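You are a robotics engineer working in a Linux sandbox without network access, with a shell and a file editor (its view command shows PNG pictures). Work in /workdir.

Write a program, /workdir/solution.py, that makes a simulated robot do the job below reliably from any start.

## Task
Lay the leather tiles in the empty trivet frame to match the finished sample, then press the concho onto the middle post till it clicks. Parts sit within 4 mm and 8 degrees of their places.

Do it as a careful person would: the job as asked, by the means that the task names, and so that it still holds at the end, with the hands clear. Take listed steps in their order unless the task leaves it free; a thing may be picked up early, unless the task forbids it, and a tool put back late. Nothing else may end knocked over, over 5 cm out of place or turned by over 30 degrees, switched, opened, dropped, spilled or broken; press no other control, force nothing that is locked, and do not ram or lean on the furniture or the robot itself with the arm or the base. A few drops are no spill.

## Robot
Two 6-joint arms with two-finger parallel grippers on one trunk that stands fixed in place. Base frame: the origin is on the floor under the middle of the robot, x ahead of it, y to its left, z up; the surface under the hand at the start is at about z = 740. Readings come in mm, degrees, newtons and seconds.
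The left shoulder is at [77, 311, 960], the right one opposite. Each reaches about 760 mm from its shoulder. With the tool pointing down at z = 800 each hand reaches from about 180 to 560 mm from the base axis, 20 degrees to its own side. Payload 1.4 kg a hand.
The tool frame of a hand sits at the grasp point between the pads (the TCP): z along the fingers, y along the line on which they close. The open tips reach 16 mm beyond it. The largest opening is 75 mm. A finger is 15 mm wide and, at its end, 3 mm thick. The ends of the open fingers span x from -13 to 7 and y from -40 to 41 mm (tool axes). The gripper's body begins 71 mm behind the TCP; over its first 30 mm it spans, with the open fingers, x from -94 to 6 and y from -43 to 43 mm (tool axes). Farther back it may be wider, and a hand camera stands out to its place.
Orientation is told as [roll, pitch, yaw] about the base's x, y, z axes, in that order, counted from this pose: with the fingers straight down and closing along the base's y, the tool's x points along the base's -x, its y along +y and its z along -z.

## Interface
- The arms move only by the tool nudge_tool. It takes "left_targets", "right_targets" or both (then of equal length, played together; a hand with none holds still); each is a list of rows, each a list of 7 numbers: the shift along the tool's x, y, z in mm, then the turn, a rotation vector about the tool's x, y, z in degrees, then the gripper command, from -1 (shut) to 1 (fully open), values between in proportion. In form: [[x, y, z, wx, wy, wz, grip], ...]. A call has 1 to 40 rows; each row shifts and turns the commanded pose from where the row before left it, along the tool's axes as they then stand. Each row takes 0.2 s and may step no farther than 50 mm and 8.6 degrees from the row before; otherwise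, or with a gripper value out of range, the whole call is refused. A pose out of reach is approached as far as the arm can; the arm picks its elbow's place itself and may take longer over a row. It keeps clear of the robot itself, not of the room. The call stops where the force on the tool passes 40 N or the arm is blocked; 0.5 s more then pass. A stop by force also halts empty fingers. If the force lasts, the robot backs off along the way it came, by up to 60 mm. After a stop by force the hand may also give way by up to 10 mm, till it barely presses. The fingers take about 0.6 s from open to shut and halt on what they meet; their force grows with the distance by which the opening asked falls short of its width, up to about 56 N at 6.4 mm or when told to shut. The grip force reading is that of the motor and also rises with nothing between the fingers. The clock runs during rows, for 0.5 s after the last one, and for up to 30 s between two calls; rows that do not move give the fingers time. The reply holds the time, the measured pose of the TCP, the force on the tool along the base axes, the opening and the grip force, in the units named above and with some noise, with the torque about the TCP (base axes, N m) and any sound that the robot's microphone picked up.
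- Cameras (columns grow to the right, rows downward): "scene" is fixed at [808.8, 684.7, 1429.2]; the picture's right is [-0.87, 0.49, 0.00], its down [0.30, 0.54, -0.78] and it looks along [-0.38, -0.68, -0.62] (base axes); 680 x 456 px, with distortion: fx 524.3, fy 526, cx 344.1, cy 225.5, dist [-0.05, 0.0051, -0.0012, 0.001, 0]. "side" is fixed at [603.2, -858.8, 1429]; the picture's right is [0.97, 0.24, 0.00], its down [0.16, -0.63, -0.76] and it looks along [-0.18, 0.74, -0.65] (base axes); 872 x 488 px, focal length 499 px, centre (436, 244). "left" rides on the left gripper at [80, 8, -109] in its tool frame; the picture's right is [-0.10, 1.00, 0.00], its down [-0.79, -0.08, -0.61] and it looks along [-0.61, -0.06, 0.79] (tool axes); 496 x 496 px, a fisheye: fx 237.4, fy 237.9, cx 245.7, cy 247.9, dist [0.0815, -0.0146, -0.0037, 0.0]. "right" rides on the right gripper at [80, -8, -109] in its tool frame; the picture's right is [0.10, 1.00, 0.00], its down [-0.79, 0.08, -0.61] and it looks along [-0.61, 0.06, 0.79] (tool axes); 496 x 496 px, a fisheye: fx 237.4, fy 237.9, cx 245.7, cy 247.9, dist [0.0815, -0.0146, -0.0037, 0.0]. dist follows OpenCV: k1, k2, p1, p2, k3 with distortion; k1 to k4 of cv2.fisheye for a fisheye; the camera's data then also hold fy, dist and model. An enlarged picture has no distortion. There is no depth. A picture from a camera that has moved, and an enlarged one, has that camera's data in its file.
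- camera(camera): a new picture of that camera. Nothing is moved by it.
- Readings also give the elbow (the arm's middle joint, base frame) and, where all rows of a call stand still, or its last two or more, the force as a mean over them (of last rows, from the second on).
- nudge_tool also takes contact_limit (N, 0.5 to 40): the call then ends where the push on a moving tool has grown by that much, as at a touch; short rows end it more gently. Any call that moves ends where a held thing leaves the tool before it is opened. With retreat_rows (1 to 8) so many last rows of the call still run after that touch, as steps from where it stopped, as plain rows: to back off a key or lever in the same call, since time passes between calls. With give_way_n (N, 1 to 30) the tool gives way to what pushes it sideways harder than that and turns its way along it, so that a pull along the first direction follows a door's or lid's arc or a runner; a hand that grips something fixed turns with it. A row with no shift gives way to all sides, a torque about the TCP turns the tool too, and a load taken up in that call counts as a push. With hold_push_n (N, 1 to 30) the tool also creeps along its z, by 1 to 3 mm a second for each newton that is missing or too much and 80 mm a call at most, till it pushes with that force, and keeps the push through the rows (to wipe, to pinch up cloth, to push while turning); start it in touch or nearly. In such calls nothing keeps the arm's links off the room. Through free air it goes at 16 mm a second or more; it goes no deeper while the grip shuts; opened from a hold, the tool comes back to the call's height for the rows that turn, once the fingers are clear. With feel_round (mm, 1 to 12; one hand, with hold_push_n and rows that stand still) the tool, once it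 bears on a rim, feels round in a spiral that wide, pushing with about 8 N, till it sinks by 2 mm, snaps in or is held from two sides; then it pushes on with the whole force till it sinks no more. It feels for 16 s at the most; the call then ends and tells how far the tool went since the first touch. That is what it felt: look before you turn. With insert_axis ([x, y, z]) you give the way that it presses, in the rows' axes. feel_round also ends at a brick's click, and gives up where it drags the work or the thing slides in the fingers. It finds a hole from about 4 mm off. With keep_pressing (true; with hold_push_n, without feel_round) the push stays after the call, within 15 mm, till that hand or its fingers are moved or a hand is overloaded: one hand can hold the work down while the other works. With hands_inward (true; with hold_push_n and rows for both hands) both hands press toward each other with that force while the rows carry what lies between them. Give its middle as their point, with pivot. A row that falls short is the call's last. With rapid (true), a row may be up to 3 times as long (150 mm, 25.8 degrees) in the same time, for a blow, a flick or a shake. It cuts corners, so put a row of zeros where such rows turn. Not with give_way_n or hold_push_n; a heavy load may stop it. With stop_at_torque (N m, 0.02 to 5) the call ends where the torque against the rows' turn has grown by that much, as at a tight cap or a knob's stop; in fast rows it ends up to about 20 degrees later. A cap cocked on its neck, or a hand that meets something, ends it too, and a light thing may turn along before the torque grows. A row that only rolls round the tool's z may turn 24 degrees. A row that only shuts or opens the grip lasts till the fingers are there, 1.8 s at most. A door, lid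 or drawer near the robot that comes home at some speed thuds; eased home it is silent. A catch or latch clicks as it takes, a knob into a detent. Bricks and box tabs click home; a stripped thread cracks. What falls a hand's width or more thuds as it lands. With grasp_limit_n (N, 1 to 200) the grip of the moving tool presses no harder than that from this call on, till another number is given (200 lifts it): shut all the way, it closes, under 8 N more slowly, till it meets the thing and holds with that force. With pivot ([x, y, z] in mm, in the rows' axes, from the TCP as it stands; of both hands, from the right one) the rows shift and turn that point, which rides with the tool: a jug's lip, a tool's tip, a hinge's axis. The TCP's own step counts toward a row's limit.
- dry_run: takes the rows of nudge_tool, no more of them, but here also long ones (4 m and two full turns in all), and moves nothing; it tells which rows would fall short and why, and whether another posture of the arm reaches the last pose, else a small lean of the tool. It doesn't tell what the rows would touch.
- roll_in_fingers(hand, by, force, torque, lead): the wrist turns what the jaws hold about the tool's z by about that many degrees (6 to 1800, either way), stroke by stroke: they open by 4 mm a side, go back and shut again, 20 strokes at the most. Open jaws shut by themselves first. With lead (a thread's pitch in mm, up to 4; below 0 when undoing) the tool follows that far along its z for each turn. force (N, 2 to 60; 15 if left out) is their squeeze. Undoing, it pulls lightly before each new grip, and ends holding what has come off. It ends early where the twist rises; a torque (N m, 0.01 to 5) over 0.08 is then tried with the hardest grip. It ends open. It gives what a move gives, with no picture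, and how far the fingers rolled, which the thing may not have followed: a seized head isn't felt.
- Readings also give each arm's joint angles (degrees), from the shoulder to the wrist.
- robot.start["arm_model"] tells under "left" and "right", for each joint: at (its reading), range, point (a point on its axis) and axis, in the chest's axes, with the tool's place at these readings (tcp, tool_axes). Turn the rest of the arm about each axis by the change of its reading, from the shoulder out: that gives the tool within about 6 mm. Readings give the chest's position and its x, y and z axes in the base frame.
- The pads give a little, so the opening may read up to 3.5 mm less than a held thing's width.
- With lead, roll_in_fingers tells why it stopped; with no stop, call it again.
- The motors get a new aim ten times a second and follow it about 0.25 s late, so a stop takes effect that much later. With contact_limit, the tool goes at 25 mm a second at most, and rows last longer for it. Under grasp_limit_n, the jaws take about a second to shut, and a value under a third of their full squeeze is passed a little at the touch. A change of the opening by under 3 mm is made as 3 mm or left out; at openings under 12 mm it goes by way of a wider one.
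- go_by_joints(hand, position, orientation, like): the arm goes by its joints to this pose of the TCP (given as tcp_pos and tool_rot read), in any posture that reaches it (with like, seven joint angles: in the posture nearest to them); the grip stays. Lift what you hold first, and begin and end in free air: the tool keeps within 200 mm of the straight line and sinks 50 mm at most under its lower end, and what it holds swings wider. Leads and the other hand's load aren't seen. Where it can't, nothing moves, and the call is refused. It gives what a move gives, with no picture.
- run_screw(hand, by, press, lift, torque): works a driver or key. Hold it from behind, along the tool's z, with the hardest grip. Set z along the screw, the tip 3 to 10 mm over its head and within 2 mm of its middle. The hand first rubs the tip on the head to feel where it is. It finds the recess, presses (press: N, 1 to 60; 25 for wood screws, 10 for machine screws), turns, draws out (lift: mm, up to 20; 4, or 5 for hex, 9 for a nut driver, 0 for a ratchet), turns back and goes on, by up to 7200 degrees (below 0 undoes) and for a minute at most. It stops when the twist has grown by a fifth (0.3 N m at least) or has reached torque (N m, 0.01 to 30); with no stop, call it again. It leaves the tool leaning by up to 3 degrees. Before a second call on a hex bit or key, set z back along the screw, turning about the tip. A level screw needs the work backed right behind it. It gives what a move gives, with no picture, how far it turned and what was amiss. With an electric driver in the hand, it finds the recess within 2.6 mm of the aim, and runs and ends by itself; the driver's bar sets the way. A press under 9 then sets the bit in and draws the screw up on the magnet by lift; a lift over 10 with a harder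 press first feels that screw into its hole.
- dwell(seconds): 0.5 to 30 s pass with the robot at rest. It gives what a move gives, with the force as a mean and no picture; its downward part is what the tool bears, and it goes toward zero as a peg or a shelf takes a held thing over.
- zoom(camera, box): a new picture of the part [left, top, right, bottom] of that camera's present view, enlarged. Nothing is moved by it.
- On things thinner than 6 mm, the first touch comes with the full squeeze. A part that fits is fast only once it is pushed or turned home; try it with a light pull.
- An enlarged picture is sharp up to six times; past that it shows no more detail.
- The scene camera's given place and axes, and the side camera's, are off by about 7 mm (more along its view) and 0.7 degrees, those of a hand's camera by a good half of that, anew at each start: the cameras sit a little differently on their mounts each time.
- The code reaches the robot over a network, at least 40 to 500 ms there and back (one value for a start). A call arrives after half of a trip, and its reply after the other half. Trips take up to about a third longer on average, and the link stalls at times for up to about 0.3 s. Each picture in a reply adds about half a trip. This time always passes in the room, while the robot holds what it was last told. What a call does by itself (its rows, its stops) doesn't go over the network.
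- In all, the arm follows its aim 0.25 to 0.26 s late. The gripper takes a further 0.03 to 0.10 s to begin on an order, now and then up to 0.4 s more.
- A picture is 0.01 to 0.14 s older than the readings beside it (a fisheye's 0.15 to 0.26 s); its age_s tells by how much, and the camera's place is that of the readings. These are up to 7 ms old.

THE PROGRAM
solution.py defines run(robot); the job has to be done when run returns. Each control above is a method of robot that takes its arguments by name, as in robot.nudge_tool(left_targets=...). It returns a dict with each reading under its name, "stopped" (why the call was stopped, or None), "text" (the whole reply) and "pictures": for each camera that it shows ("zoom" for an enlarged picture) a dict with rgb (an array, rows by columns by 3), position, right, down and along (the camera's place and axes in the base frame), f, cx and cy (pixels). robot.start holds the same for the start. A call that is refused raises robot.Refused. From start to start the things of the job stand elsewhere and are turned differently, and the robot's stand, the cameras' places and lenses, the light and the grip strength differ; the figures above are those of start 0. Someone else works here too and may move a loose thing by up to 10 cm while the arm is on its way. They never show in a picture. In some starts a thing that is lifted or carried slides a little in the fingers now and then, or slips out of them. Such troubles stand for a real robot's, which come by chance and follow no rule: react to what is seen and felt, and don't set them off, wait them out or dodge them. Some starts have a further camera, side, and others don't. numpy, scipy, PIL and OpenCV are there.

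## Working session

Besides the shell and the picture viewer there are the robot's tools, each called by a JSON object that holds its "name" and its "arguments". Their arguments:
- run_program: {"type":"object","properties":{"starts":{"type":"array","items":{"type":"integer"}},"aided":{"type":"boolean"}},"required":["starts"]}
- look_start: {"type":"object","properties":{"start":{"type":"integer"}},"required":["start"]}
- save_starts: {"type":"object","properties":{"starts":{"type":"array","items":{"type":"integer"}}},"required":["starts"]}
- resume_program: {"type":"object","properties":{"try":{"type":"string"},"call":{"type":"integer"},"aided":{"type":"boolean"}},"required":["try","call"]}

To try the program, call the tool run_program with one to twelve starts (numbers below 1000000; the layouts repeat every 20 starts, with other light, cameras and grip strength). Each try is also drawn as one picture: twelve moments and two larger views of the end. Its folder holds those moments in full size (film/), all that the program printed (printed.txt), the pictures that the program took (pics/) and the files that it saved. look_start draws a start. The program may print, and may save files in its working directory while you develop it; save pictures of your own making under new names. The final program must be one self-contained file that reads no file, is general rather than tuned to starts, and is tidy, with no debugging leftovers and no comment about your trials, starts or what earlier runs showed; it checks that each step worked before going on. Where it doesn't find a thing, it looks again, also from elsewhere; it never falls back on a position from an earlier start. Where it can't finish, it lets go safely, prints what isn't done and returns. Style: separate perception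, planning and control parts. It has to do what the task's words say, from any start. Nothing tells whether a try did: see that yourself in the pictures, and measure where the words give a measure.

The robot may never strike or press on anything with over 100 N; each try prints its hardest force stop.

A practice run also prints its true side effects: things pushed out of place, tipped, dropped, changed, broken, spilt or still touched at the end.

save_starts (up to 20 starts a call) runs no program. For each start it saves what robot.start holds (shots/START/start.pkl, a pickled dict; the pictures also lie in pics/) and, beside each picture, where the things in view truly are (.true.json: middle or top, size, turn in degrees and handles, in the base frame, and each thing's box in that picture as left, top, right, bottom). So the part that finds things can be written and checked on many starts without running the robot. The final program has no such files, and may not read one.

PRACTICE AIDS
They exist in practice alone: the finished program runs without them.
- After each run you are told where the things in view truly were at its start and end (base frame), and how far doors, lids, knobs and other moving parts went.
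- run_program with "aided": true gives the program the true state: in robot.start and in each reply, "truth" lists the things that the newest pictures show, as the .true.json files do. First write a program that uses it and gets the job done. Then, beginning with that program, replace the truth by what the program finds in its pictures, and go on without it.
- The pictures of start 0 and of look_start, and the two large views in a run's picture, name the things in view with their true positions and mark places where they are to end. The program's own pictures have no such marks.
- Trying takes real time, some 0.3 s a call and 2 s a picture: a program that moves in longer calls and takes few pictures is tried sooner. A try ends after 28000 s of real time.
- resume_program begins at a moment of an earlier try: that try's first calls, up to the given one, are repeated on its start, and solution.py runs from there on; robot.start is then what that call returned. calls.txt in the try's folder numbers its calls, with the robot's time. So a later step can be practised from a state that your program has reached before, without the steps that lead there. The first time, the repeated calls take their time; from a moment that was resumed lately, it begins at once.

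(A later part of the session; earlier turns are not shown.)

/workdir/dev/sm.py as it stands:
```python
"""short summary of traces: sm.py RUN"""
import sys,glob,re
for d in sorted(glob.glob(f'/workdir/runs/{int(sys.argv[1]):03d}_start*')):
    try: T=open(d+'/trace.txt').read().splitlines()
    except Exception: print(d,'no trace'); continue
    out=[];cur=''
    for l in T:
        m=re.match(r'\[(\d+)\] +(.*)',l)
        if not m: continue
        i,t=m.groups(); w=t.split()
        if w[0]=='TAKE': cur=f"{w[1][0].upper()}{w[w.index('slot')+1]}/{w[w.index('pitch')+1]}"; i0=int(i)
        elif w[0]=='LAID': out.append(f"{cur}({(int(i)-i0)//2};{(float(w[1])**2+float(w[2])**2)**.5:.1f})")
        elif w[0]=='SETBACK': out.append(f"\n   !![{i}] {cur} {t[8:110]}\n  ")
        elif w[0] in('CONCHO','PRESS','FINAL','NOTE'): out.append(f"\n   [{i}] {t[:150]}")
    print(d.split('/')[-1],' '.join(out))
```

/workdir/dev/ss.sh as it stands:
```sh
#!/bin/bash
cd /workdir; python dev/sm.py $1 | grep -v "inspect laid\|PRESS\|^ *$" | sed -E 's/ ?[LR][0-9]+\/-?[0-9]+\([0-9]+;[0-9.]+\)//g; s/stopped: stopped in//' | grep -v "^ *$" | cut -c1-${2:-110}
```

{"name": "run_program", "arguments": {"starts": [101,111,112,110,114,115,116,117,118,119], "aided": true}}

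```text
start 101: the program ran to its end; ended at 924 s after 524 calls; force stops 0; side effects: none; picture: runs/022_start101/film.png
truly, at the start (base frame, mm): leather diamond tile middle [350.0, 230.0, 754.0], turned -87.0 degrees; leather diamond tile middle [460.0, -181.0, 754.0], turned -157.0 degrees; leather diamond tile middle [439.0, -286.0, 754.0], turned -177.0 degrees; leather diamond tile middle [413.0, 432.0, 754.0], turned 154.0 degrees; leather diamond tile middle [303.0, 380.0, 754.0], turned 146.0 degrees; leather diamond tile middle [532.0, -338.0, 754.0], turned 6.0 degrees; leather diamond tile middle [517.0, 261.0, 754.0], turned -123.0 degrees; leather diamond tile middle [265.0, -255.0, 754.0], turned -84.0 degrees; leather triangle tile middle [418.0, 203.0, 754.0], turned 61.0 degrees; leather triangle tile middle [406.0, 362.0, 754.0], turned -68.0 degrees; leather triangle tile middle [481.0, -111.0, 754.0], turned 100.0 degrees; leather triangle tile middle [354.0, -163.0, 754.0], turned -81.0 degrees; leather square tile middle [603.0, 319.0, 754.0], turned 178.0 degrees; leather square tile middle [265.0, 230.0, 754.0], turned -46.0 degrees; leather square tile middle [265.0, -140.0, 754.0], turned -45.0 degrees; leather square tile middle [340.0, -288.0, 754.0], turned 33.0 degrees
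truly, at the end (base frame, mm): leather diamond tile middle [454.0, 54.0, 762.0], turned 15.0 degrees; leather diamond tile middle [460.0, -181.0, 754.0], turned -157.0 degrees; leather diamond tile middle [439.0, -286.0, 754.0], turned -177.0 degrees; leather diamond tile middle [430.0, 79.0, 762.0], turned -113.0 degrees; leather diamond tile middle [398.0, 79.0, 762.0], turned 113.0 degrees; leather diamond tile middle [346.0, 229.0, 754.0], turned 30.0 degrees; leather diamond tile middle [517.0, 261.0, 754.0], turned -123.0 degrees; leather diamond tile middle [230.0, -310.0, 754.0], turned -83.0 degrees; leather triangle tile middle [418.0, 203.0, 754.0], turned 61.0 degrees; leather triangle tile middle [406.0, 362.0, 754.0], turned -68.0 degrees; leather triangle tile middle [481.0, -111.0, 754.0], turned 100.0 degrees; leather triangle tile middle [354.0, -163.0, 754.0], turned -81.0 degrees; leather square tile middle [603.0, 319.0, 754.0], turned 178.0 degrees; leather square tile middle [265.0, 230.0, 754.0], turned -46.0 degrees; leather square tile middle [265.0, -140.0, 754.0], turned -45.0 degrees; leather square tile middle [340.0, -288.0, 754.0], turned 33.0 degrees
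too many setbacks
calls 525 real 568 s

start 111: the program ran to its end; ended at 837 s after 549 calls; force stops 0; side effects: none; picture: runs/022_start111/film.png
truly, at the start (base frame, mm): leather diamond tile middle [548.0, 156.0, 754.0], turned -76.0 degrees; leather diamond tile middle [446.0, -282.0, 754.0], turned -127.0 degrees; leather diamond tile middle [368.0, -223.0, 754.0], turned 111.0 degrees; leather diamond tile middle [381.0, 331.0, 754.0], turned -72.0 degrees; leather diamond tile middle [283.0, 394.0, 754.0], turned 39.0 degrees; leather diamond tile middle [460.0, -173.0, 754.0], turned 178.0 degrees; leather diamond tile middle [559.0, 300.0, 754.0], turned 88.0 degrees; leather diamond tile middle [281.0, -309.0, 754.0], turned 130.0 degrees; leather triangle tile middle [468.0, 370.0, 754.0], turned 129.0 degrees; leather triangle tile middle [470.0, 178.0, 754.0], turned 78.0 degrees; leather triangle tile middle [472.0, -389.0, 754.0], turned -109.0 degrees; leather triangle tile middle [561.0, -346.0, 754.0], turned 168.0 degrees; leather square tile middle [474.0, 265.0, 754.0], turned -29.0 degrees; leather square tile middle [258.0, 146.0, 754.0], turned -76.0 degrees; leather square tile middle [215.0, -190.0, 754.0], turned -45.0 degrees; leather square tile middle [354.0, -397.0, 754.0], turned 1.0 degrees
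truly, at the end (base frame, mm): leather diamond tile middle [359.0, 33.0, 762.0], turned 113.0 degrees; leather diamond tile middle [359.0, -42.0, 762.0], turned -112.0 degrees; leather diamond tile middle [390.0, -43.0, 762.0], turned 113.0 degrees; leather diamond tile middle [391.0, 34.0, 762.0], turned -112.0 degrees; leather diamond tile middle [337.0, -20.0, 762.0], turned -157.0 degrees; leather diamond tile middle [413.0, -20.0, 762.0], turned 157.0 degrees; leather diamond tile middle [413.0, 12.0, 762.0], turned 23.0 degrees; leather diamond tile middle [337.0, 11.0, 762.0], turned 157.0 degrees; leather triangle tile middle [374.0, 56.0, 762.0], turned 90.0 degrees; leather triangle tile middle [436.0, -4.0, 762.0], turned 0.0 degrees; leather triangle tile middle [374.0, -66.0, 762.0], turned -90.0 degrees; leather triangle tile middle [313.0, -5.0, 762.0], turned -180.0 degrees; leather square tile middle [430.0, 50.0, 762.0], turned -45.0 degrees; leather square tile middle [321.0, 50.0, 762.0], turned -135.0 degrees; leather square tile middle [320.0, -58.0, 762.0], turned 45.0 degrees; leather square tile middle [430.0, -59.0, 762.0], turned 45.0 degrees
Done.
calls 550 real 555 s

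start 112: the program ran to its end; ended at 871 s after 624 calls; force stops 0; side effects: none; picture: runs/022_start112/film.png
truly, at the start (base frame, mm): leather diamond tile middle [278.0, 441.0, 754.0], turned 92.0 degrees; leather diamond tile middle [300.0, -140.0, 754.0], turned -82.0 degrees; leather diamond tile middle [319.0, -247.0, 754.0], turned 48.0 degrees; leather diamond tile middle [323.0, 341.0, 754.0], turned 77.0 degrees; leather diamond tile middle [357.0, 242.0, 754.0], turned 79.0 degrees; leather diamond tile middle [450.0, -139.0, 754.0], turned -45.0 degrees; leather diamond tile middle [460.0, 195.0, 754.0], turned -84.0 degrees; leather diamond tile middle [215.0, -255.0, 754.0], turned -84.0 degrees; leather triangle tile middle [561.0, 346.0, 754.0], turned -84.0 degrees; leather triangle tile middle [539.0, 260.0, 754.0], turned -59.0 degrees; leather triangle tile middle [444.0, -243.0, 754.0], turned 105.0 degrees; leather triangle tile middle [439.0, -329.0, 754.0], turned -168.0 degrees; leather square tile middle [398.0, 333.0, 754.0], turned 174.0 degrees; leather square tile middle [285.0, 224.0, 754.0], turned 170.0 degrees; leather square tile middle [215.0, -140.0, 754.0], turned -45.0 degrees; leather square tile middle [313.0, -352.0, 754.0], turned -49.0 degrees
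truly, at the end (base frame, mm): leather diamond tile middle [359.0, 84.0, 762.0], turned -68.0 degrees; leather diamond tile middle [412.0, 29.0, 762.0], turned -22.0 degrees; leather diamond tile middle [389.0, 7.0, 762.0], turned 113.0 degrees; leather diamond tile middle [392.0, 85.0, 762.0], turned 68.0 degrees; leather diamond tile middle [337.0, 29.0, 762.0], turned 23.0 degrees; leather diamond tile middle [337.0, 61.0, 762.0], turned -22.0 degrees; leather diamond tile middle [413.0, 60.0, 762.0], turned 22.0 degrees; leather diamond tile middle [357.0, 5.0, 762.0], turned 68.0 degrees; leather triangle tile middle [315.0, 45.0, 762.0], turned -180.0 degrees; leather triangle tile middle [375.0, -16.0, 762.0], turned -90.0 degrees; leather triangle tile middle [375.0, 106.0, 762.0], turned 90.0 degrees; leather triangle tile middle [437.0, 46.0, 762.0], turned 0.0 degrees; leather square tile middle [429.0, 98.0, 762.0], turned 135.0 degrees; leather square tile middle [321.0, 99.0, 762.0], turned 136.0 degrees; leather square tile middle [320.0, -9.0, 762.0], turned -45.0 degrees; leather square tile middle [429.0, -9.0, 762.0], turned 135.0 degrees
Done.
calls 625 real 621 s

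start 110: the program ran to its end; ended at 836 s after 599 calls; force stops 0; side effects: none; picture: runs/022_start110/film.png
truly, at the start (base frame, mm): leather diamond tile middle [502.0, 201.0, 754.0], turned -136.0 degrees; leather diamond tile middle [300.0, -290.0, 754.0], turned -82.0 degrees; leather diamond tile middle [385.0, -405.0, 754.0], turned -84.0 degrees; leather diamond tile middle [392.0, 175.0, 754.0], turned -100.0 degrees; leather diamond tile middle [309.0, 168.0, 754.0], turned 169.0 degrees; leather diamond tile middle [470.0, -290.0, 754.0], turned -83.0 degrees; leather diamond tile middle [434.0, 18.0, 754.0], turned -176.0 degrees; leather diamond tile middle [380.0, -307.0, 754.0], turned 154.0 degrees; leather triangle tile middle [347.0, 53.0, 754.0], turned -73.0 degrees; leather triangle tile middle [557.0, 38.0, 754.0], turned 75.0 degrees; leather triangle tile middle [536.0, -463.0, 754.0], turned 140.0 degrees; leather triangle tile middle [465.0, -405.0, 754.0], turned -4.0 degrees; leather square tile middle [553.0, 113.0, 754.0], turned 77.0 degrees; leather square tile middle [303.0, 270.0, 754.0], turned 178.0 degrees; leather square tile middle [215.0, -290.0, 754.0], turned -45.0 degrees; leather square tile middle [307.0, -459.0, 754.0], turned 20.0 degrees
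truly, at the end (base frame, mm): leather diamond tile middle [360.0, -67.0, 762.0], turned 112.0 degrees; leather diamond tile middle [359.0, -143.0, 762.0], turned 68.0 degrees; leather diamond tile middle [391.0, -143.0, 762.0], turned -68.0 degrees; leather diamond tile middle [391.0, -67.0, 762.0], turned 67.0 degrees; leather diamond tile middle [337.0, -121.0, 762.0], turned -158.0 degrees; leather diamond tile middle [337.0, -89.0, 762.0], turned 158.0 degrees; leather diamond tile middle [414.0, -90.0, 762.0], turned -158.0 degrees; leather diamond tile middle [414.0, -121.0, 762.0], turned 157.0 degrees; leather triangle tile middle [375.0, -165.0, 762.0], turned -90.0 degrees; leather triangle tile middle [375.0, -44.0, 762.0], turned 90.0 degrees; leather triangle tile middle [436.0, -105.0, 762.0], turned 0.0 degrees; leather triangle tile middle [313.0, -106.0, 762.0], turned 180.0 degrees; leather square tile middle [430.0, -52.0, 762.0], turned 135.0 degrees; leather square tile middle [321.0, -51.0, 762.0], turned -135.0 degrees; leather square tile middle [321.0, -159.0, 762.0], turned 45.0 degrees; leather square tile middle [429.0, -159.0, 762.0], turned -135.0 degrees
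Done.
calls 600 real 593 s

start 114: the program ran to its end; ended at 1015 s after 632 calls; force stops 0; side effects: none; picture: runs/022_start114/film.png
truly, at the start (base frame, mm): leather diamond tile middle [266.0, 482.0, 754.0], turned 171.0 degrees; leather diamond tile middle [300.0, -90.0, 754.0], turned -82.0 degrees; leather diamond tile middle [249.0, -302.0, 754.0], turned -97.0 degrees; leather diamond tile middle [385.0, 395.0, 754.0], turned -95.0 degrees; leather diamond tile middle [378.0, 295.0, 754.0], turned -26.0 degrees; leather diamond tile middle [535.0, -255.0, 754.0], turned 48.0 degrees; leather diamond tile middle [277.0, 377.0, 754.0], turned -148.0 degrees; leather diamond tile middle [215.0, -205.0, 754.0], turned -84.0 degrees; leather triangle tile middle [478.0, 424.0, 754.0], turned -27.0 degrees; leather triangle tile middle [398.0, 218.0, 754.0], turned -86.0 degrees; leather triangle tile middle [456.0, -110.0, 754.0], turned -8.0 degrees; leather triangle tile middle [338.0, -296.0, 754.0], turned -15.0 degrees; leather square tile middle [547.0, 378.0, 754.0], turned -1.0 degrees; leather square tile middle [262.0, 250.0, 754.0], turned -37.0 degrees; leather square tile middle [215.0, -90.0, 754.0], turned -45.0 degrees; leather square tile middle [365.0, -197.0, 754.0], turned 111.0 degrees
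truly, at the end (base frame, mm): leather diamond tile middle [360.0, 136.0, 762.0], turned 113.0 degrees; leather diamond tile middle [414.0, 80.0, 762.0], turned -22.0 degrees; leather diamond tile middle [392.0, 57.0, 762.0], turned -67.0 degrees; leather diamond tile middle [391.0, 133.0, 762.0], turned -113.0 degrees; leather diamond tile middle [338.0, 81.0, 762.0], turned 22.0 degrees; leather diamond tile middle [360.0, 59.0, 762.0], turned 68.0 degrees; leather diamond tile middle [414.0, 111.0, 762.0], turned -157.0 degrees; leather diamond tile middle [339.0, 113.0, 762.0], turned 157.0 degrees; leather triangle tile middle [376.0, 34.0, 762.0], turned -90.0 degrees; leather triangle tile middle [314.0, 95.0, 762.0], turned 180.0 degrees; leather triangle tile middle [377.0, 158.0, 762.0], turned 91.0 degrees; leather triangle tile middle [436.0, 96.0, 762.0], turned 0.0 degrees; leather square tile middle [430.0, 42.0, 762.0], turned -45.0 degrees; leather square tile middle [430.0, 150.0, 762.0], turned -45.0 degrees; leather square tile middle [321.0, 151.0, 762.0], turned -135.0 degrees; leather square tile middle [322.0, 41.0, 762.0], turned 45.0 degrees
Done.
calls 633 real 660 s

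start 115: the program ran to its end; ended at 802 s after 619 calls; force stops 0; side effects: none; picture: runs/022_start115/film.png
truly, at the start (base frame, mm): leather diamond tile middle [314.0, 197.0, 754.0], turned 44.0 degrees; leather diamond tile middle [296.0, -40.0, 754.0], turned 89.0 degrees; leather diamond tile middle [356.0, -354.0, 754.0], turned -61.0 degrees; leather diamond tile middle [431.0, 448.0, 754.0], turned -142.0 degrees; leather diamond tile middle [265.0, 345.0, 754.0], turned -94.0 degrees; leather diamond tile middle [508.0, -264.0, 754.0], turned 36.0 degrees; leather diamond tile middle [611.0, 205.0, 754.0], turned 166.0 degrees; leather diamond tile middle [357.0, -133.0, 754.0], turned -80.0 degrees; leather triangle tile middle [503.0, 338.0, 754.0], turned -22.0 degrees; leather triangle tile middle [395.0, 222.0, 754.0], turned 161.0 degrees; leather triangle tile middle [429.0, -120.0, 754.0], turned -98.0 degrees; leather triangle tile middle [526.0, -354.0, 754.0], turned 166.0 degrees; leather square tile middle [532.0, 434.0, 754.0], turned -152.0 degrees; leather square tile middle [416.0, 342.0, 754.0], turned -80.0 degrees; leather square tile middle [265.0, -140.0, 754.0], turned -45.0 degrees; leather square tile middle [350.0, -255.0, 754.0], turned -44.0 degrees
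truly, at the end (base frame, mm): leather diamond tile middle [464.0, 61.0, 762.0], turned -158.0 degrees; leather diamond tile middle [440.0, 83.0, 762.0], turned -112.0 degrees; leather diamond tile middle [440.0, 7.0, 762.0], turned 112.0 degrees; leather diamond tile middle [463.0, 30.0, 762.0], turned 157.0 degrees; leather diamond tile middle [387.0, 30.0, 762.0], turned 23.0 degrees; leather diamond tile middle [409.0, 6.0, 762.0], turned 67.0 degrees; leather diamond tile middle [409.0, 82.0, 762.0], turned 112.0 degrees; leather diamond tile middle [386.0, 61.0, 762.0], turned 158.0 degrees; leather triangle tile middle [424.0, 107.0, 762.0], turned 90.0 degrees; leather triangle tile middle [486.0, 45.0, 762.0], turned 0.0 degrees; leather triangle tile middle [425.0, -16.0, 762.0], turned -89.0 degrees; leather triangle tile middle [364.0, 44.0, 762.0], turned 180.0 degrees; leather square tile middle [479.0, 99.0, 762.0], turned 45.0 degrees; leather square tile middle [370.0, 99.0, 762.0], turned -135.0 degrees; leather square tile middle [480.0, -8.0, 762.0], turned -45.0 degrees; leather square tile middle [370.0, -8.0, 762.0], turned 45.0 degrees
Done.
calls 620 real 585 s

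start 116: the program ran to its end; ended at 903 s after 635 calls; force stops 0; side effects: none; picture: runs/022_start116/film.png
truly, at the start (base frame, mm): leather diamond tile middle [519.0, 336.0, 754.0], turned -29.0 degrees; leather diamond tile middle [350.0, -240.0, 754.0], turned -82.0 degrees; leather diamond tile middle [427.0, -221.0, 754.0], turned -175.0 degrees; leather diamond tile middle [315.0, 343.0, 754.0], turned 2.0 degrees; leather diamond tile middle [342.0, 187.0, 754.0], turned -90.0 degrees; leather diamond tile middle [520.0, -240.0, 754.0], turned -83.0 degrees; leather diamond tile middle [605.0, 117.0, 754.0], turned -122.0 degrees; leather diamond tile middle [265.0, -355.0, 754.0], turned -84.0 degrees; leather triangle tile middle [438.0, 344.0, 754.0], turned -3.0 degrees; leather triangle tile middle [476.0, 146.0, 754.0], turned -66.0 degrees; leather triangle tile middle [469.0, -445.0, 754.0], turned 133.0 degrees; leather triangle tile middle [518.0, -340.0, 754.0], turned 143.0 degrees; leather square tile middle [437.0, 227.0, 754.0], turned -94.0 degrees; leather square tile middle [316.0, 86.0, 754.0], turned 173.0 degrees; leather square tile middle [265.0, -240.0, 754.0], turned -45.0 degrees; leather square tile middle [349.0, -381.0, 754.0], turned -110.0 degrees
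truly, at the end (base frame, mm): leather diamond tile middle [409.0, -16.0, 762.0], turned -68.0 degrees; leather diamond tile middle [463.0, -70.0, 762.0], turned 157.0 degrees; leather diamond tile middle [441.0, -93.0, 762.0], turned 113.0 degrees; leather diamond tile middle [441.0, -17.0, 762.0], turned -113.0 degrees; leather diamond tile middle [387.0, -70.0, 762.0], turned 23.0 degrees; leather diamond tile middle [387.0, -39.0, 762.0], turned 158.0 degrees; leather diamond tile middle [464.0, -39.0, 762.0], turned -158.0 degrees; leather diamond tile middle [409.0, -92.0, 762.0], turned 68.0 degrees; leather triangle tile middle [426.0, 6.0, 762.0], turned 90.0 degrees; leather triangle tile middle [425.0, -116.0, 762.0], turned -90.0 degrees; leather triangle tile middle [487.0, -56.0, 762.0], turned 0.0 degrees; leather triangle tile middle [364.0, -54.0, 762.0], turned -179.0 degrees; leather square tile middle [371.0, -1.0, 762.0], turned -135.0 degrees; leather square tile middle [479.0, -1.0, 762.0], turned -135.0 degrees; leather square tile middle [478.0, -107.0, 762.0], turned -45.0 degrees; leather square tile middle [370.0, -109.0, 762.0], turned 45.0 degrees
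Done.
calls 636 real 616 s

start 117: the program ran to its end; ended at 910 s after 581 calls; force stops 0; side effects: none; picture: runs/022_start117/film.png
truly, at the start (base frame, mm): leather diamond tile middle [312.0, 284.0, 754.0], turned -20.0 degrees; leather diamond tile middle [526.0, -280.0, 754.0], turned 179.0 degrees; leather diamond tile middle [385.0, -255.0, 754.0], turned -84.0 degrees; leather diamond tile middle [347.0, 418.0, 754.0], turned -125.0 degrees; leather diamond tile middle [229.0, 347.0, 754.0], turned 94.0 degrees; leather diamond tile middle [470.0, -140.0, 754.0], turned -83.0 degrees; leather diamond tile middle [409.0, 229.0, 754.0], turned 140.0 degrees; leather diamond tile middle [254.0, -266.0, 754.0], turned -173.0 degrees; leather triangle tile middle [453.0, 381.0, 754.0], turned -122.0 degrees; leather triangle tile middle [556.0, 388.0, 754.0], turned -97.0 degrees; leather triangle tile middle [406.0, -143.0, 754.0], turned -147.0 degrees; leather triangle tile middle [419.0, -344.0, 754.0], turned 52.0 degrees; leather square tile middle [547.0, 229.0, 754.0], turned 8.0 degrees; leather square tile middle [215.0, 230.0, 754.0], turned -46.0 degrees; leather square tile middle [215.0, -140.0, 754.0], turned -45.0 degrees; leather square tile middle [331.0, -351.0, 754.0], turned -114.0 degrees
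truly, at the end (base frame, mm): leather diamond tile middle [360.0, 83.0, 762.0], turned -68.0 degrees; leather diamond tile middle [414.0, 30.0, 762.0], turned -23.0 degrees; leather diamond tile middle [391.0, 7.0, 762.0], turned 113.0 degrees; leather diamond tile middle [391.0, 83.0, 762.0], turned -113.0 degrees; leather diamond tile middle [337.0, 30.0, 762.0], turned -157.0 degrees; leather diamond tile middle [359.0, 7.0, 762.0], turned 68.0 degrees; leather diamond tile middle [415.0, 62.0, 762.0], turned -158.0 degrees; leather diamond tile middle [336.0, 61.0, 762.0], turned 158.0 degrees; leather triangle tile middle [313.0, 46.0, 762.0], turned -180.0 degrees; leather triangle tile middle [376.0, -16.0, 762.0], turned -90.0 degrees; leather triangle tile middle [437.0, 46.0, 762.0], turned 0.0 degrees; leather triangle tile middle [377.0, 107.0, 762.0], turned 89.0 degrees; leather square tile middle [430.0, 99.0, 762.0], turned -135.0 degrees; leather square tile middle [321.0, 99.0, 762.0], turned -135.0 degrees; leather square tile middle [322.0, -9.0, 762.0], turned -45.0 degrees; leather square tile middle [429.0, -8.0, 762.0], turned -45.0 degrees
Done.
calls 582 real 611 s

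start 118: the program ran to its end; ended at 1068 s after 636 calls; force stops 0; side effects: none; picture: runs/022_start118/film.png
truly, at the start (base frame, mm): leather diamond tile middle [373.0, 147.0, 754.0], turned 54.0 degrees; leather diamond tile middle [323.0, -403.0, 754.0], turned 146.0 degrees; leather diamond tile middle [575.0, -385.0, 754.0], turned 48.0 degrees; leather diamond tile middle [597.0, 259.0, 754.0], turned -95.0 degrees; leather diamond tile middle [294.0, 330.0, 754.0], turned -74.0 degrees; leather diamond tile middle [455.0, -136.0, 754.0], turned 0.0 degrees; leather diamond tile middle [563.0, 161.0, 754.0], turned -40.0 degrees; leather diamond tile middle [265.0, -305.0, 754.0], turned -84.0 degrees; leather triangle tile middle [369.0, 344.0, 754.0], turned -95.0 degrees; leather triangle tile middle [427.0, 231.0, 754.0], turned -15.0 degrees; leather triangle tile middle [473.0, -387.0, 754.0], turned -8.0 degrees; leather triangle tile middle [386.0, -320.0, 754.0], turned 146.0 degrees; leather square tile middle [451.0, 379.0, 754.0], turned -21.0 degrees; leather square tile middle [265.0, 180.0, 754.0], turned -46.0 degrees; leather square tile middle [331.0, -198.0, 754.0], turned -73.0 degrees; leather square tile middle [427.0, -229.0, 754.0], turned 24.0 degrees
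truly, at the end (base frame, mm): leather diamond tile middle [465.0, 11.0, 762.0], turned 23.0 degrees; leather diamond tile middle [409.0, -43.0, 762.0], turned -113.0 degrees; leather diamond tile middle [441.0, -44.0, 762.0], turned 113.0 degrees; leather diamond tile middle [442.0, 31.0, 762.0], turned 68.0 degrees; leather diamond tile middle [387.0, -20.0, 762.0], turned 22.0 degrees; leather diamond tile middle [462.0, -21.0, 762.0], turned 157.0 degrees; leather diamond tile middle [410.0, 32.0, 762.0], turned -67.0 degrees; leather diamond tile middle [388.0, 11.0, 762.0], turned 157.0 degrees; leather triangle tile middle [425.0, -65.0, 762.0], turned -89.0 degrees; leather triangle tile middle [425.0, 56.0, 762.0], turned 89.0 degrees; leather triangle tile middle [487.0, -6.0, 762.0], turned 1.0 degrees; leather triangle tile middle [363.0, -6.0, 762.0], turned 179.0 degrees; leather square tile middle [371.0, 48.0, 762.0], turned -135.0 degrees; leather square tile middle [480.0, 49.0, 762.0], turned -45.0 degrees; leather square tile middle [370.0, -59.0, 762.0], turned 45.0 degrees; leather square tile middle [480.0, -58.0, 762.0], turned 45.0 degrees
Done.
calls 637 real 691 s

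start 119: the program ran to its end; ended at 1100 s after 668 calls; force stops 0; side effects: none; picture: runs/022_start119/film.png
truly, at the start (base frame, mm): leather diamond tile middle [308.0, 340.0, 754.0], turned 69.0 degrees; leather diamond tile middle [323.0, -343.0, 754.0], turned -86.0 degrees; leather diamond tile middle [566.0, -397.0, 754.0], turned -154.0 degrees; leather diamond tile middle [510.0, 113.0, 754.0], turned 45.0 degrees; leather diamond tile middle [433.0, 329.0, 754.0], turned 168.0 degrees; leather diamond tile middle [520.0, -240.0, 754.0], turned -83.0 degrees; leather diamond tile middle [602.0, 109.0, 754.0], turned -86.0 degrees; leather diamond tile middle [265.0, -355.0, 754.0], turned -84.0 degrees; leather triangle tile middle [350.0, 162.0, 754.0], turned 89.0 degrees; leather triangle tile middle [616.0, 241.0, 754.0], turned -17.0 degrees; leather triangle tile middle [453.0, -234.0, 754.0], turned -34.0 degrees; leather triangle tile middle [357.0, -440.0, 754.0], turned 13.0 degrees; leather square tile middle [546.0, 207.0, 754.0], turned -99.0 degrees; leather square tile middle [265.0, 130.0, 754.0], turned -46.0 degrees; leather square tile middle [265.0, -240.0, 754.0], turned -45.0 degrees; leather square tile middle [440.0, -348.0, 754.0], turned 174.0 degrees
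truly, at the end (base frame, mm): leather diamond tile middle [408.0, -17.0, 762.0], turned -67.0 degrees; leather diamond tile middle [462.0, -70.0, 762.0], turned 158.0 degrees; leather diamond tile middle [462.0, -39.0, 762.0], turned -158.0 degrees; leather diamond tile middle [440.0, -17.0, 762.0], turned -113.0 degrees; leather diamond tile middle [387.0, -71.0, 762.0], turned -158.0 degrees; leather diamond tile middle [408.0, -94.0, 762.0], turned 68.0 degrees; leather diamond tile middle [439.0, -93.0, 762.0], turned -67.0 degrees; leather diamond tile middle [387.0, -39.0, 762.0], turned -22.0 degrees; leather triangle tile middle [487.0, -51.0, 762.0], turned 0.0 degrees; leather triangle tile middle [424.0, 6.0, 762.0], turned 89.0 degrees; leather triangle tile middle [424.0, -116.0, 762.0], turned -90.0 degrees; leather triangle tile middle [364.0, -56.0, 762.0], turned -180.0 degrees; leather square tile middle [478.0, 0.0, 762.0], turned -46.0 degrees; leather square tile middle [370.0, -1.0, 762.0], turned 45.0 degrees; leather square tile middle [479.0, -108.0, 762.0], turned -45.0 degrees; leather square tile middle [370.0, -108.0, 762.0], turned -45.0 degrees
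Not done: a triangle is not in its place
calls 669 real 719 s
```

```bash
cd /workdir && ls && ls src dev && wc -l src/*.py && dev/ss.sh 22 | head -100
```

```text
build.sh
dev
pics
runs
shots
solution.py
src
start0
tmp
dev:
__pycache__
base.py
cal1.py
cal2.py
cal3.py
cal4.py
cam.py
core.py
devhooks.py
ed.py
exp1.py
exp2.py
exp3.py
exp4.py
exp5.py
explib.py
fin.py
footer.py
jd.py
kin.py
lm.py
mont.py
ps.py
rec.py
rp.py
sm.py
ss.sh
tr.py

src:
10_geometry.py
20_arm.py
30_perception.py
40_planning.py
50_control.py
  202 src/10_geometry.py
  167 src/20_arm.py
  456 src/30_perception.py
  369 src/40_planning.py
  720 src/50_control.py
 1914 total
022_start101 
   !![180] R3/0 the diamond is not where it should be
   !![180] R3/0 the diamond has moved
   !![208] R3/10 the tile does not lie in its place
   [232] NOTE slid 0.2 0.1 0.1 -2.3 5.8 0.2 
   !![237] L3/0 the tile does not lie in its place
   [260] NOTE slid 0.2 0.1 -0.0 -2.8 7.0 0.6 
   !![265] L3/10 the tile does not lie in its place
   [291] NOTE slid 0.3 0.2 -0.2 -1.6 5.4 0.9 
   !![296] R3/10 the tile does not lie in its place
   [325] NOTE slid 0.3 0.1 0.3 -1.6 4.2 0.0 
   !![328] L3/10 the tile does not lie in its place
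   [351] NOTE slid 0.7 0.2 -0.2 -1.2 6.9 -0.1 
   !![356] L3/20 the tile does not lie in its place
   !![393] R3/0 the tile does not lie in its place
   [419] NOTE slid 0.3 0.1 0.1 -0.7 4.8 0.9 
   [428] NOTE slid 0.1 -0.0 0.2 -0.5 4.3 0.4 
   !![443] R3/20 the diamond is not where it should be
   !![447] R3/20 the diamond is not where it should be
   !![480] L3/0 the tile does not lie in its place
   [501] NOTE slid 0.0 0.0 -0.1 -2.3 6.5 0.5 
   !![512] L3/20 the diamond is not where it should be
   [516] NOTE slid 0.3 0.0 -0.3 -2.3 6.6 0.1
022_start110 
   !![105] R0/10 the diamond is not where it should be
   !![105] R0/10 the diamond has moved
022_start111 
022_start112 
   !![164] R3/-15 the diamond is not where it should be
   !![164] R3/-15 the diamond has moved
   !![522] L14/10 the tile does not get between its neighbours
022_start114 
   !![174] R3/-15 the diamond is not where it should be
   !![174] R3/-15 the diamond has moved
   [376] NOTE slid 0.3 0.0 -0.6 0.1 -4.5 -0.0 
   !![560] LC/0 the concho is not where it was
   !![577] RC/0 the concho is not where it was
022_start115 
   !![105] L0/20 the fingers do not get to the diamond
022_start116 
   !![103] L0/30 the diamond is not where it should be
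   !![103] L0/30 the diamond has moved
   !![122] L0/38 the left hand  row 4 (left hand): the held thing left the tool; the commanded pose 
022_start117 
   !![401] R12/10 the triangle is not where it should be
   !![401] R12/10 the triangle has moved
022_start118 
022_start119 
   !![354] L8/10 the square is not where it should be
   !![354] L8/10 the square has moved
   !![513] L12/20 a square seems out of place
```

```bash
cd /workdir && python dev/fin.py 22
```

```text
022_start110 star [2.  2.2] end 16 ['s1.5', 't1.7'] deg 0.5 z 0.0
022_start111 star [1.1 1.4] end 16 ['d1.4', 's1.5'] deg 0.5 z 0.0
022_start112 star [2.6 3.2] end 16 ['d2.0', 'd2.6'] deg 1.0 z 0.0
022_start114 star [1.4 1.8] end 16 ['d2.7', 'd3.2'] deg 1.0 z 0.0
022_start115 star [1.9 2.2] end 16 ['s1.5', 's1.5'] deg 1.0 z 0.0
022_start116 star [1.8 2.5] end 16 ['d1.4', 's2.7'] deg 1.0 z 0.0
022_start117 star [2.1 3.3] end 16 ['d1.9', 't2.1'] deg 1.0 z 0.0
022_start118 star [1.8 2.7] end 16 ['t1.7', 'd2.6'] deg 1.0 z 0.0
022_start119 star [2.1 4. ] end 16 ['d2.0', 't4.0'] deg 1.0 z 0.0
```

```bash
cd /workdir && cat src/10_geometry.py src/20_arm.py
```

```text
"""Lays the leather tiles in the trivet frame like the sample and presses the concho on.

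Lengths are in mm and angles in degrees. Poses are 4 x 4 matrices. The arms' readings are only
roughly true, so all close work is steered by the hand cameras: the tiles' stitches, the frame's
rim and the fingertips are measured in the same camera.
"""
import collections
import contextlib
import functools
import itertools
from dataclasses import dataclass, replace

import cv2
import numpy as np
from scipy.optimize import least_squares, linear_sum_assignment, minimize
from scipy.sparse.csgraph import connected_components
from scipy.spatial import cKDTree
from scipy.spatial.transform import Rotation

# ======================================================================================
# Geometry
# ======================================================================================

FINGERS_DOWN = np.diag([-1.0, 1.0, -1.0])
WAYS = np.column_stack([np.cos(np.arange(16) * np.pi / 8), np.sin(np.arange(16) * np.pi / 8)])


def pose(rotation=None, position=(0, 0, 0)):
    result = np.eye(4)
    if rotation is not None:
        result[:3, :3] = rotation
    result[:3, 3] = position
    return result


def inverse(place):
    return pose(place[:3, :3].T, -place[:3, :3].T @ place[:3, 3])


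def turn(vector):
    return cv2.Rodrigues(np.radians(np.asarray(vector, float)))[0]


def turn_of(rotation):
    return np.degrees(Rotation.from_matrix(rotation).as_rotvec())


def nearest_rotation(matrix):
    left, _, right = np.linalg.svd(matrix)
    return left @ right


def shift(x=0.0, y=0.0, z=0.0):
    return pose(position=(x, y, z))


def upright(x, y, z, yaw=0.0):
    return pose(turn([0, 0, yaw]), (x, y, z))


def motion(vector):
    """The pose that a shift and a rotation vector, six numbers, stand for."""
    return pose(turn(vector[3:]), vector[:3])


def leaning(yaw, pitch):
    """The tool's rotation with the fingers down, swung forward by pitch and turned by yaw."""
    return turn([0, 0, yaw]) @ turn([0, -pitch, 0]) @ FINGERS_DOWN


def between(first, second):
    """The shift and the rotation vector that lead from one pose to another, in the first's axes."""
    step = inverse(first) @ second
    return np.concatenate([step[:3, 3], turn_of(step[:3, :3])])


def carry(place, points):
    return np.asarray(points, float) @ place[:3, :3].T + place[:3, 3]


def at_height(points, z=0.0):
    points = np.asarray(points, float)
    return np.column_stack([points[:, :2], np.broadcast_to(z, len(points))])


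def yaw_of(place):
    return np.degrees(np.arctan2(place[1, 0], place[0, 0]))


def tilt_of(place):
    return np.degrees(np.arccos(np.clip(place[2, 2], -1, 1)))


def levelled(place, z=None):
    return upright(place[0, 3], place[1, 3], place[2, 3] if z is None else z, yaw_of(place))


def wrap(angle, period=360.0):
    return (angle + period / 2) % period - period / 2


def headings(angles):
    return np.column_stack([np.cos(np.radians(angles)), np.sin(np.radians(angles))])


def apart(first, second):
    """How far two poses' origins are from each other, seen from above."""
    return float(np.hypot(*(first[:2, 3] - second[:2, 3])))


def square(half):
    return np.array([[half, half], [-half, half], [-half, -half], [half, -half]], float)


# ======================================================================================
# The parts
# ======================================================================================

CELL = 45.0                          # side of a square or diamond of the pattern
FIELD = CELL * (1 + 0.5 ** 0.5)      # half width of the pattern
JOINT = 0.6                          # a tile's edge lies this far inside its cell
SEAM = 3.6                           # and its stitches this far
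STITCH_PITCH = 3.6
CORNER_RADIUS = 1.5
TILE_THICKNESS = 11.0
LOOSE_TOP = 760.0                    # expected height of the top of a tile on the board
FRAME_RISE = 8.2                     # a laid tile's top is this much higher
RIM_INNER, RIM_OUTER, RIM_ROUNDING = 77.6, 90.1, 1.3
RIM_TOP, RIM_FOOT, POST_TOP = -3.8, -19.2, 9.8     # in the frame, 0 is the laid tiles' top
POST_RADIUS = 2.5
BOARD = LOOSE_TOP - TILE_THICKNESS
SAMPLE_HALF_WIDTH = 105.0
CONCHO_RADIUS = 12.0
CONCHO_RINGS = CONCHO_RADIUS * np.array([[0.8, -0.033], [0.9, 0.0], [1.0, -0.085]])  # radius, height
CONCHO_THICKNESS = 6.6               # from the crest of its border down
CONCHO_TOP = 762.0                   # expected height of that crest where it lies ready
CONCHO_SEAT = 7.2                    # its height in the frame once it is home
CONCHO_CATCH = 8.3                   # and on the post before it clicks


class Shape:
    """A kind of tile. Its axes sit on its top, in the point that is equally far from all sides."""

    def __init__(self, name, sides, radius, symmetry, thread, thickness=TILE_THICKNESS):
        self.name, self.symmetry, self.thread, self.thickness = name, symmetry, thread, thickness
        self.normals = headings(sides)
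        self.seam = radius - SEAM
        self.edge = radius - JOINT
        self.loop = self.corners(self.seam)
        self.outline = self.corners(self.edge)
        cores = self.corners(self.edge - CORNER_RADIUS)
        self.border = cores[(WAYS @ cores.T).argmax(1)] + CORNER_RADIUS * WAYS
        lengths = np.linalg.norm(self.loop - np.roll(self.loop, 1, 0), axis=1)
        self.stitches = lengths.sum() / STITCH_PITCH

    def corners(self, radius):
        pairs = zip(self.normals, np.roll(self.normals, -1, 0))
        return np.array([np.linalg.solve([a, b], [radius, radius]) for a, b in pairs])

    def beyond(self, points, radius):
        """How far points lie outside each side of the shape, if that is drawn with this radius."""
        return points[..., :2] @ self.normals.T - radius


DIAMOND = Shape('diamond', [67.5, 112.5, 247.5, 292.5], CELL * 0.5 ** 1.5, 180, +1)
SQUARE = Shape('square', [0, 90, 180, 270], CELL / 2, 90, +1)
TRIANGLE = Shape('triangle', [45, 180, 315], CELL * (1 - 0.5 ** 0.5), 360, -1)
SHAPES = (DIAMOND, SQUARE, TRIANGLE)
CONCHO = Shape('concho', range(0, 360, 15), CONCHO_RADIUS + JOINT, 15, 0, CONCHO_THICKNESS)


@dataclass(eq=False)
class Part:
    """A tile or the concho, or a place for one."""
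    shape: Shape
    pose: np.ndarray
    colour: str = ''
    quality: float = 0.0

    def is_like(self, other):
        return self.shape is other.shape and self.colour == other.colour

    def placed(self, place):
        return Part(self.shape, place, self.colour, self.quality)

    def symmetries(self):
        return [self.pose @ upright(0, 0, 0, yaw) for yaw in range(0, 360, self.shape.symmetry)]

    def pose_near(self, place):
        """Of the poses that leave the tile looking the same, the one turned most like another."""
        return max(self.symmetries(), key=lambda own: own[:3, 0] @ place[:3, 0])


def pattern():
    """The sixteen places of the eight-pointed star, in the frame's axes."""
    star = [Part(DIAMOND, upright(0, 0, 0, 22.5 + 45 * k) @ shift(CELL * np.cos(np.pi / 8)))
            for k in range(8)]
    quarters = [upright(0, 0, 0, 90 * k) for k in range(4)]
    corner, side = FIELD - CELL / 2, FIELD - TRIANGLE.seam - SEAM
    return (star + [Part(SQUARE, quarter @ shift(corner, corner)) for quarter in quarters]
            + [Part(TRIANGLE, quarter @ upright(side, 0, 0, 180)) for quarter in quarters])


# ======================================================================================
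# The arms
# ======================================================================================

JOINTS = [0, 1, 3, 4, 5, 6]          # the entries of the readings that are real joints
HOME = np.array([0.0, 0.0, 90.0, 90.0, 90.0, 0.0])   # arm straight ahead, fingers down
LEAST_ELBOW = 17.0                   # any straighter, and the arm has no reach to spare
FULL_OPENING = 75.0
TIP = 16.0                           # the fingers end this far beyond the TCP
TIP_HALF_WIDTH = 5.0


class Arm:
    """Kinematics: a turntable, three parallel joints, and a wrist of two crossing axes."""

    def __init__(self, start, side):
        model = start['arm_model'][side]
        chest = pose(np.array(start['chest axes']).T, start['chest position'])
        self.low, self.high = np.array(model['range'])[JOINTS].T
        self.low[2] = LEAST_ELBOW
        self.at = np.array(model['at'])[JOINTS]
        self.points = carry(chest, np.array(model['point'])[JOINTS])
        axes = np.array(model['axis'])[JOINTS] @ chest[:3, :3].T
        self.axes = axes / np.linalg.norm(axes, axis=1)[:, None]
        self.tool = chest @ pose(nearest_rotation(np.array(model['tool_axes']).T), model['tcp'])
        self.points, axes, self.tool = self.links(HOME)
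        self.axes, self.at = np.rint(axes), HOME
        self.base = self.points[0, :2]
        self.wrist = np.array([self.points[5, 0], self.base[1], self.points[4, 2]])

    def links(self, joints):
        """A point and the axis of each joint, and the tool's pose."""
        moved, points, axes = np.eye(4), [], []
        for point, axis, angle in zip(self.points, self.axes, joints - self.at):
            points.append(carry(moved, point))
            axes.append(moved[:3, :3] @ axis)
            rotation = turn(axis * angle)
            moved = moved @ pose(rotation, point - rotation @ point)
        return np.array(points), np.array(axes), moved @ self.tool

    def forward(self, joints):
        return self.links(joints)[2]

    def solve(self, target):
        """The joint angles, elbow up, for a pose of the tool; None if the arm is too short."""
        moved = target @ inverse(self.tool)
        wrist = carry(moved, self.wrist)
        x, y = wrist[:2] - self.base
        swing = np.arctan2(y, x)
        rest = turn([0, 0, -np.degrees(swing)]) @ moved[:3, :3]
        pitch = np.arctan2(rest[0, 2], rest[2, 2])
        lean = -np.arcsin(np.clip(rest[1, 2], -1, 1))
        roll = np.arctan2(rest[1, 0], rest[1, 1])
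        shoulder, elbow, hinge, home = (p[2] + 1j * p[0] for p in (*self.points[1:4], self.wrist))
        upper, fore = elbow - shoulder, hinge - elbow
        goal = wrist[2] + 1j * (self.base[0] + np.hypot(x, y))
        goal = goal - (home - hinge) * np.exp(1j * pitch) - shoulder
        cosine = (abs(goal) ** 2 - abs(upper) ** 2 - abs(fore) ** 2) / (2 * abs(upper * fore))
        if abs(cosine) > 1:
            return None
        bend = np.arccos(cosine) - np.angle(fore / upper)
        lift = np.angle(goal / (upper + fore * np.exp(1j * bend)))
        angles = np.degrees([swing, lift, bend, pitch - lift - bend, lean, roll])
        return HOME + wrap(angles) * self.axes.sum(1)

    def slack(self, joints):
        """How many degrees the joints are from their nearest end; the elbow's count half."""
        if joints is None:
            return -np.inf
        return min(((joints - self.low) / [1, 1, 2, 1, 1, 1]).min(), (self.high - joints).min())


def read_pose(reply, side):
    rotation = Rotation.from_euler('xyz', reply[side + '_tool_rot'], degrees=True).as_matrix()
    return pose(rotation @ FINGERS_DOWN, reply[side + '_tcp_pos'])


def read_camera(data):
    axes = np.array([data['right'], data['down'], data['along']]).T
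    return pose(nearest_rotation(axes), data['position'])


class TrueArm:
    """An arm as it truly stands: its base, its joints' zeros and its camera are a little off."""

    SPREAD = np.array([10, 4, 12, 0.3, 1.0, 0.3, 0.3, 1.0, 0.3, 4, 2, 3, 0.4, 0.4, 0.4])
    PIVOT = np.array([400.0, 0.0, 800.0])

    def __init__(self, start, side):
        self.ideal = Arm(start, side)
        self.given_mount = inverse(read_pose(start, side)) @ read_camera(start['pictures'][side])
        self.tip_mount = self.given_mount
        self.set_errors(np.zeros(len(self.SPREAD)))

    def set_errors(self, errors):
        self.errors, self.zeros = errors, errors[6:12]
        self.stand = shift(*self.PIVOT) @ motion(errors[:6]) @ shift(*-self.PIVOT)
        tips = shift(TIP_HALF_WIDTH, 0, TIP)
        self.mount = tips @ pose(turn(errors[12:])) @ inverse(tips) @ self.tip_mount

    def set_tip_mount(self, mount):
        self.tip_mount = mount
        self.set_errors(self.errors)

    def tool(self, joints):
        return self.stand @ self.ideal.forward(joints + self.zeros)

    def camera(self, joints):
        return self.tool(joints) @ self.mount

    def joints_for(self, tool):
        joints = self.ideal.solve(inverse(self.stand) @ tool)
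        return None if joints is None else joints - self.zeros

    def slack(self, tool):
        return self.ideal.slack(self.joints_for(tool))

    def gradients(self, joints, point):
        """How a point and the axes that ride with the camera move with each of the errors."""
        points, axes, tool = self.ideal.links(joints + self.zeros)
        tips = self.stand @ tool @ shift(TIP_HALF_WIDTH, 0, TIP)
        points = np.vstack([[self.PIVOT] * 3, carry(self.stand, points), [tips[:3, 3]] * 3])
        axes = np.vstack([np.eye(3), axes @ self.stand[:3, :3].T, tips[:3, :3].T])
        turning = np.hstack([np.cross(axes, point - points) * np.pi / 180, axes])
        return np.vstack([np.eye(3, 6), turning]).T


@dataclass
class Sighting:
    """A thing's pose in the axes of an arm's camera, and its height if it lies level."""
    arm: TrueArm
    joints: np.ndarray
    seen: np.ndarray
    thing: object
    height: float = None

    def place(self):
        return self.arm.camera(self.joints) @ self.seen


def calibrate(arms, sightings):
    """Finds the arms' errors that make all sightings of level things agree."""
    sightings = [sighting for sighting in sightings if sighting.height is not None]
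    marks = {sighting.thing: levelled(sighting.place(), sighting.height) for sighting in sightings}
    things, size = list(marks), len(TrueArm.SPREAD)
    spread = np.concatenate([*[TrueArm.SPREAD] * len(arms), [1e3] * 3 * len(things)])
    noise = np.array([1.0, 1.0, 0.6, 0.4, 0.4, 0.35])
    for tolerance in (60.0, 20.0, 8.0, 5.0, 5.0):
        state = np.concatenate([*[arm.errors for arm in arms], np.zeros(3 * len(things))])
        system, pull = np.diag(spread ** -2.0), state * spread ** -2.0
        for sighting in sightings:
            place, due = sighting.place(), marks[sighting.thing]
            misfit = np.concatenate([(place - due)[:3, 3], turn_of(place[:3, :3] @ due[:3, :3].T)])
            rows = np.hstack([sighting.arm.gradients(sighting.joints, place[:3, 3]),
                              -np.eye(6)[:, [0, 1, 5]]])
            misfit, rows = misfit / noise, rows / noise[:, None]
            weight = 1 / (1 + misfit @ misfit / tolerance ** 2) ** 2
            columns = np.r_[size * arms.index(sighting.arm) + np.arange(size),
                            size * len(arms) + 3 * things.index(sighting.thing) + np.arange(3)]
            system[np.ix_(columns, columns)] += weight * rows.T @ rows
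            pull[columns] += weight * rows.T @ misfit
        state = state - np.linalg.solve(system, pull)
        for index, arm in enumerate(arms):
            arm.set_errors(state[index * size:(index + 1) * size])
        for thing, (x, y, yaw) in zip(things, state[size * len(arms):].reshape(-1, 3)):
            marks[thing] = shift(x, y) @ marks[thing] @ upright(0, 0, 0, yaw)
```

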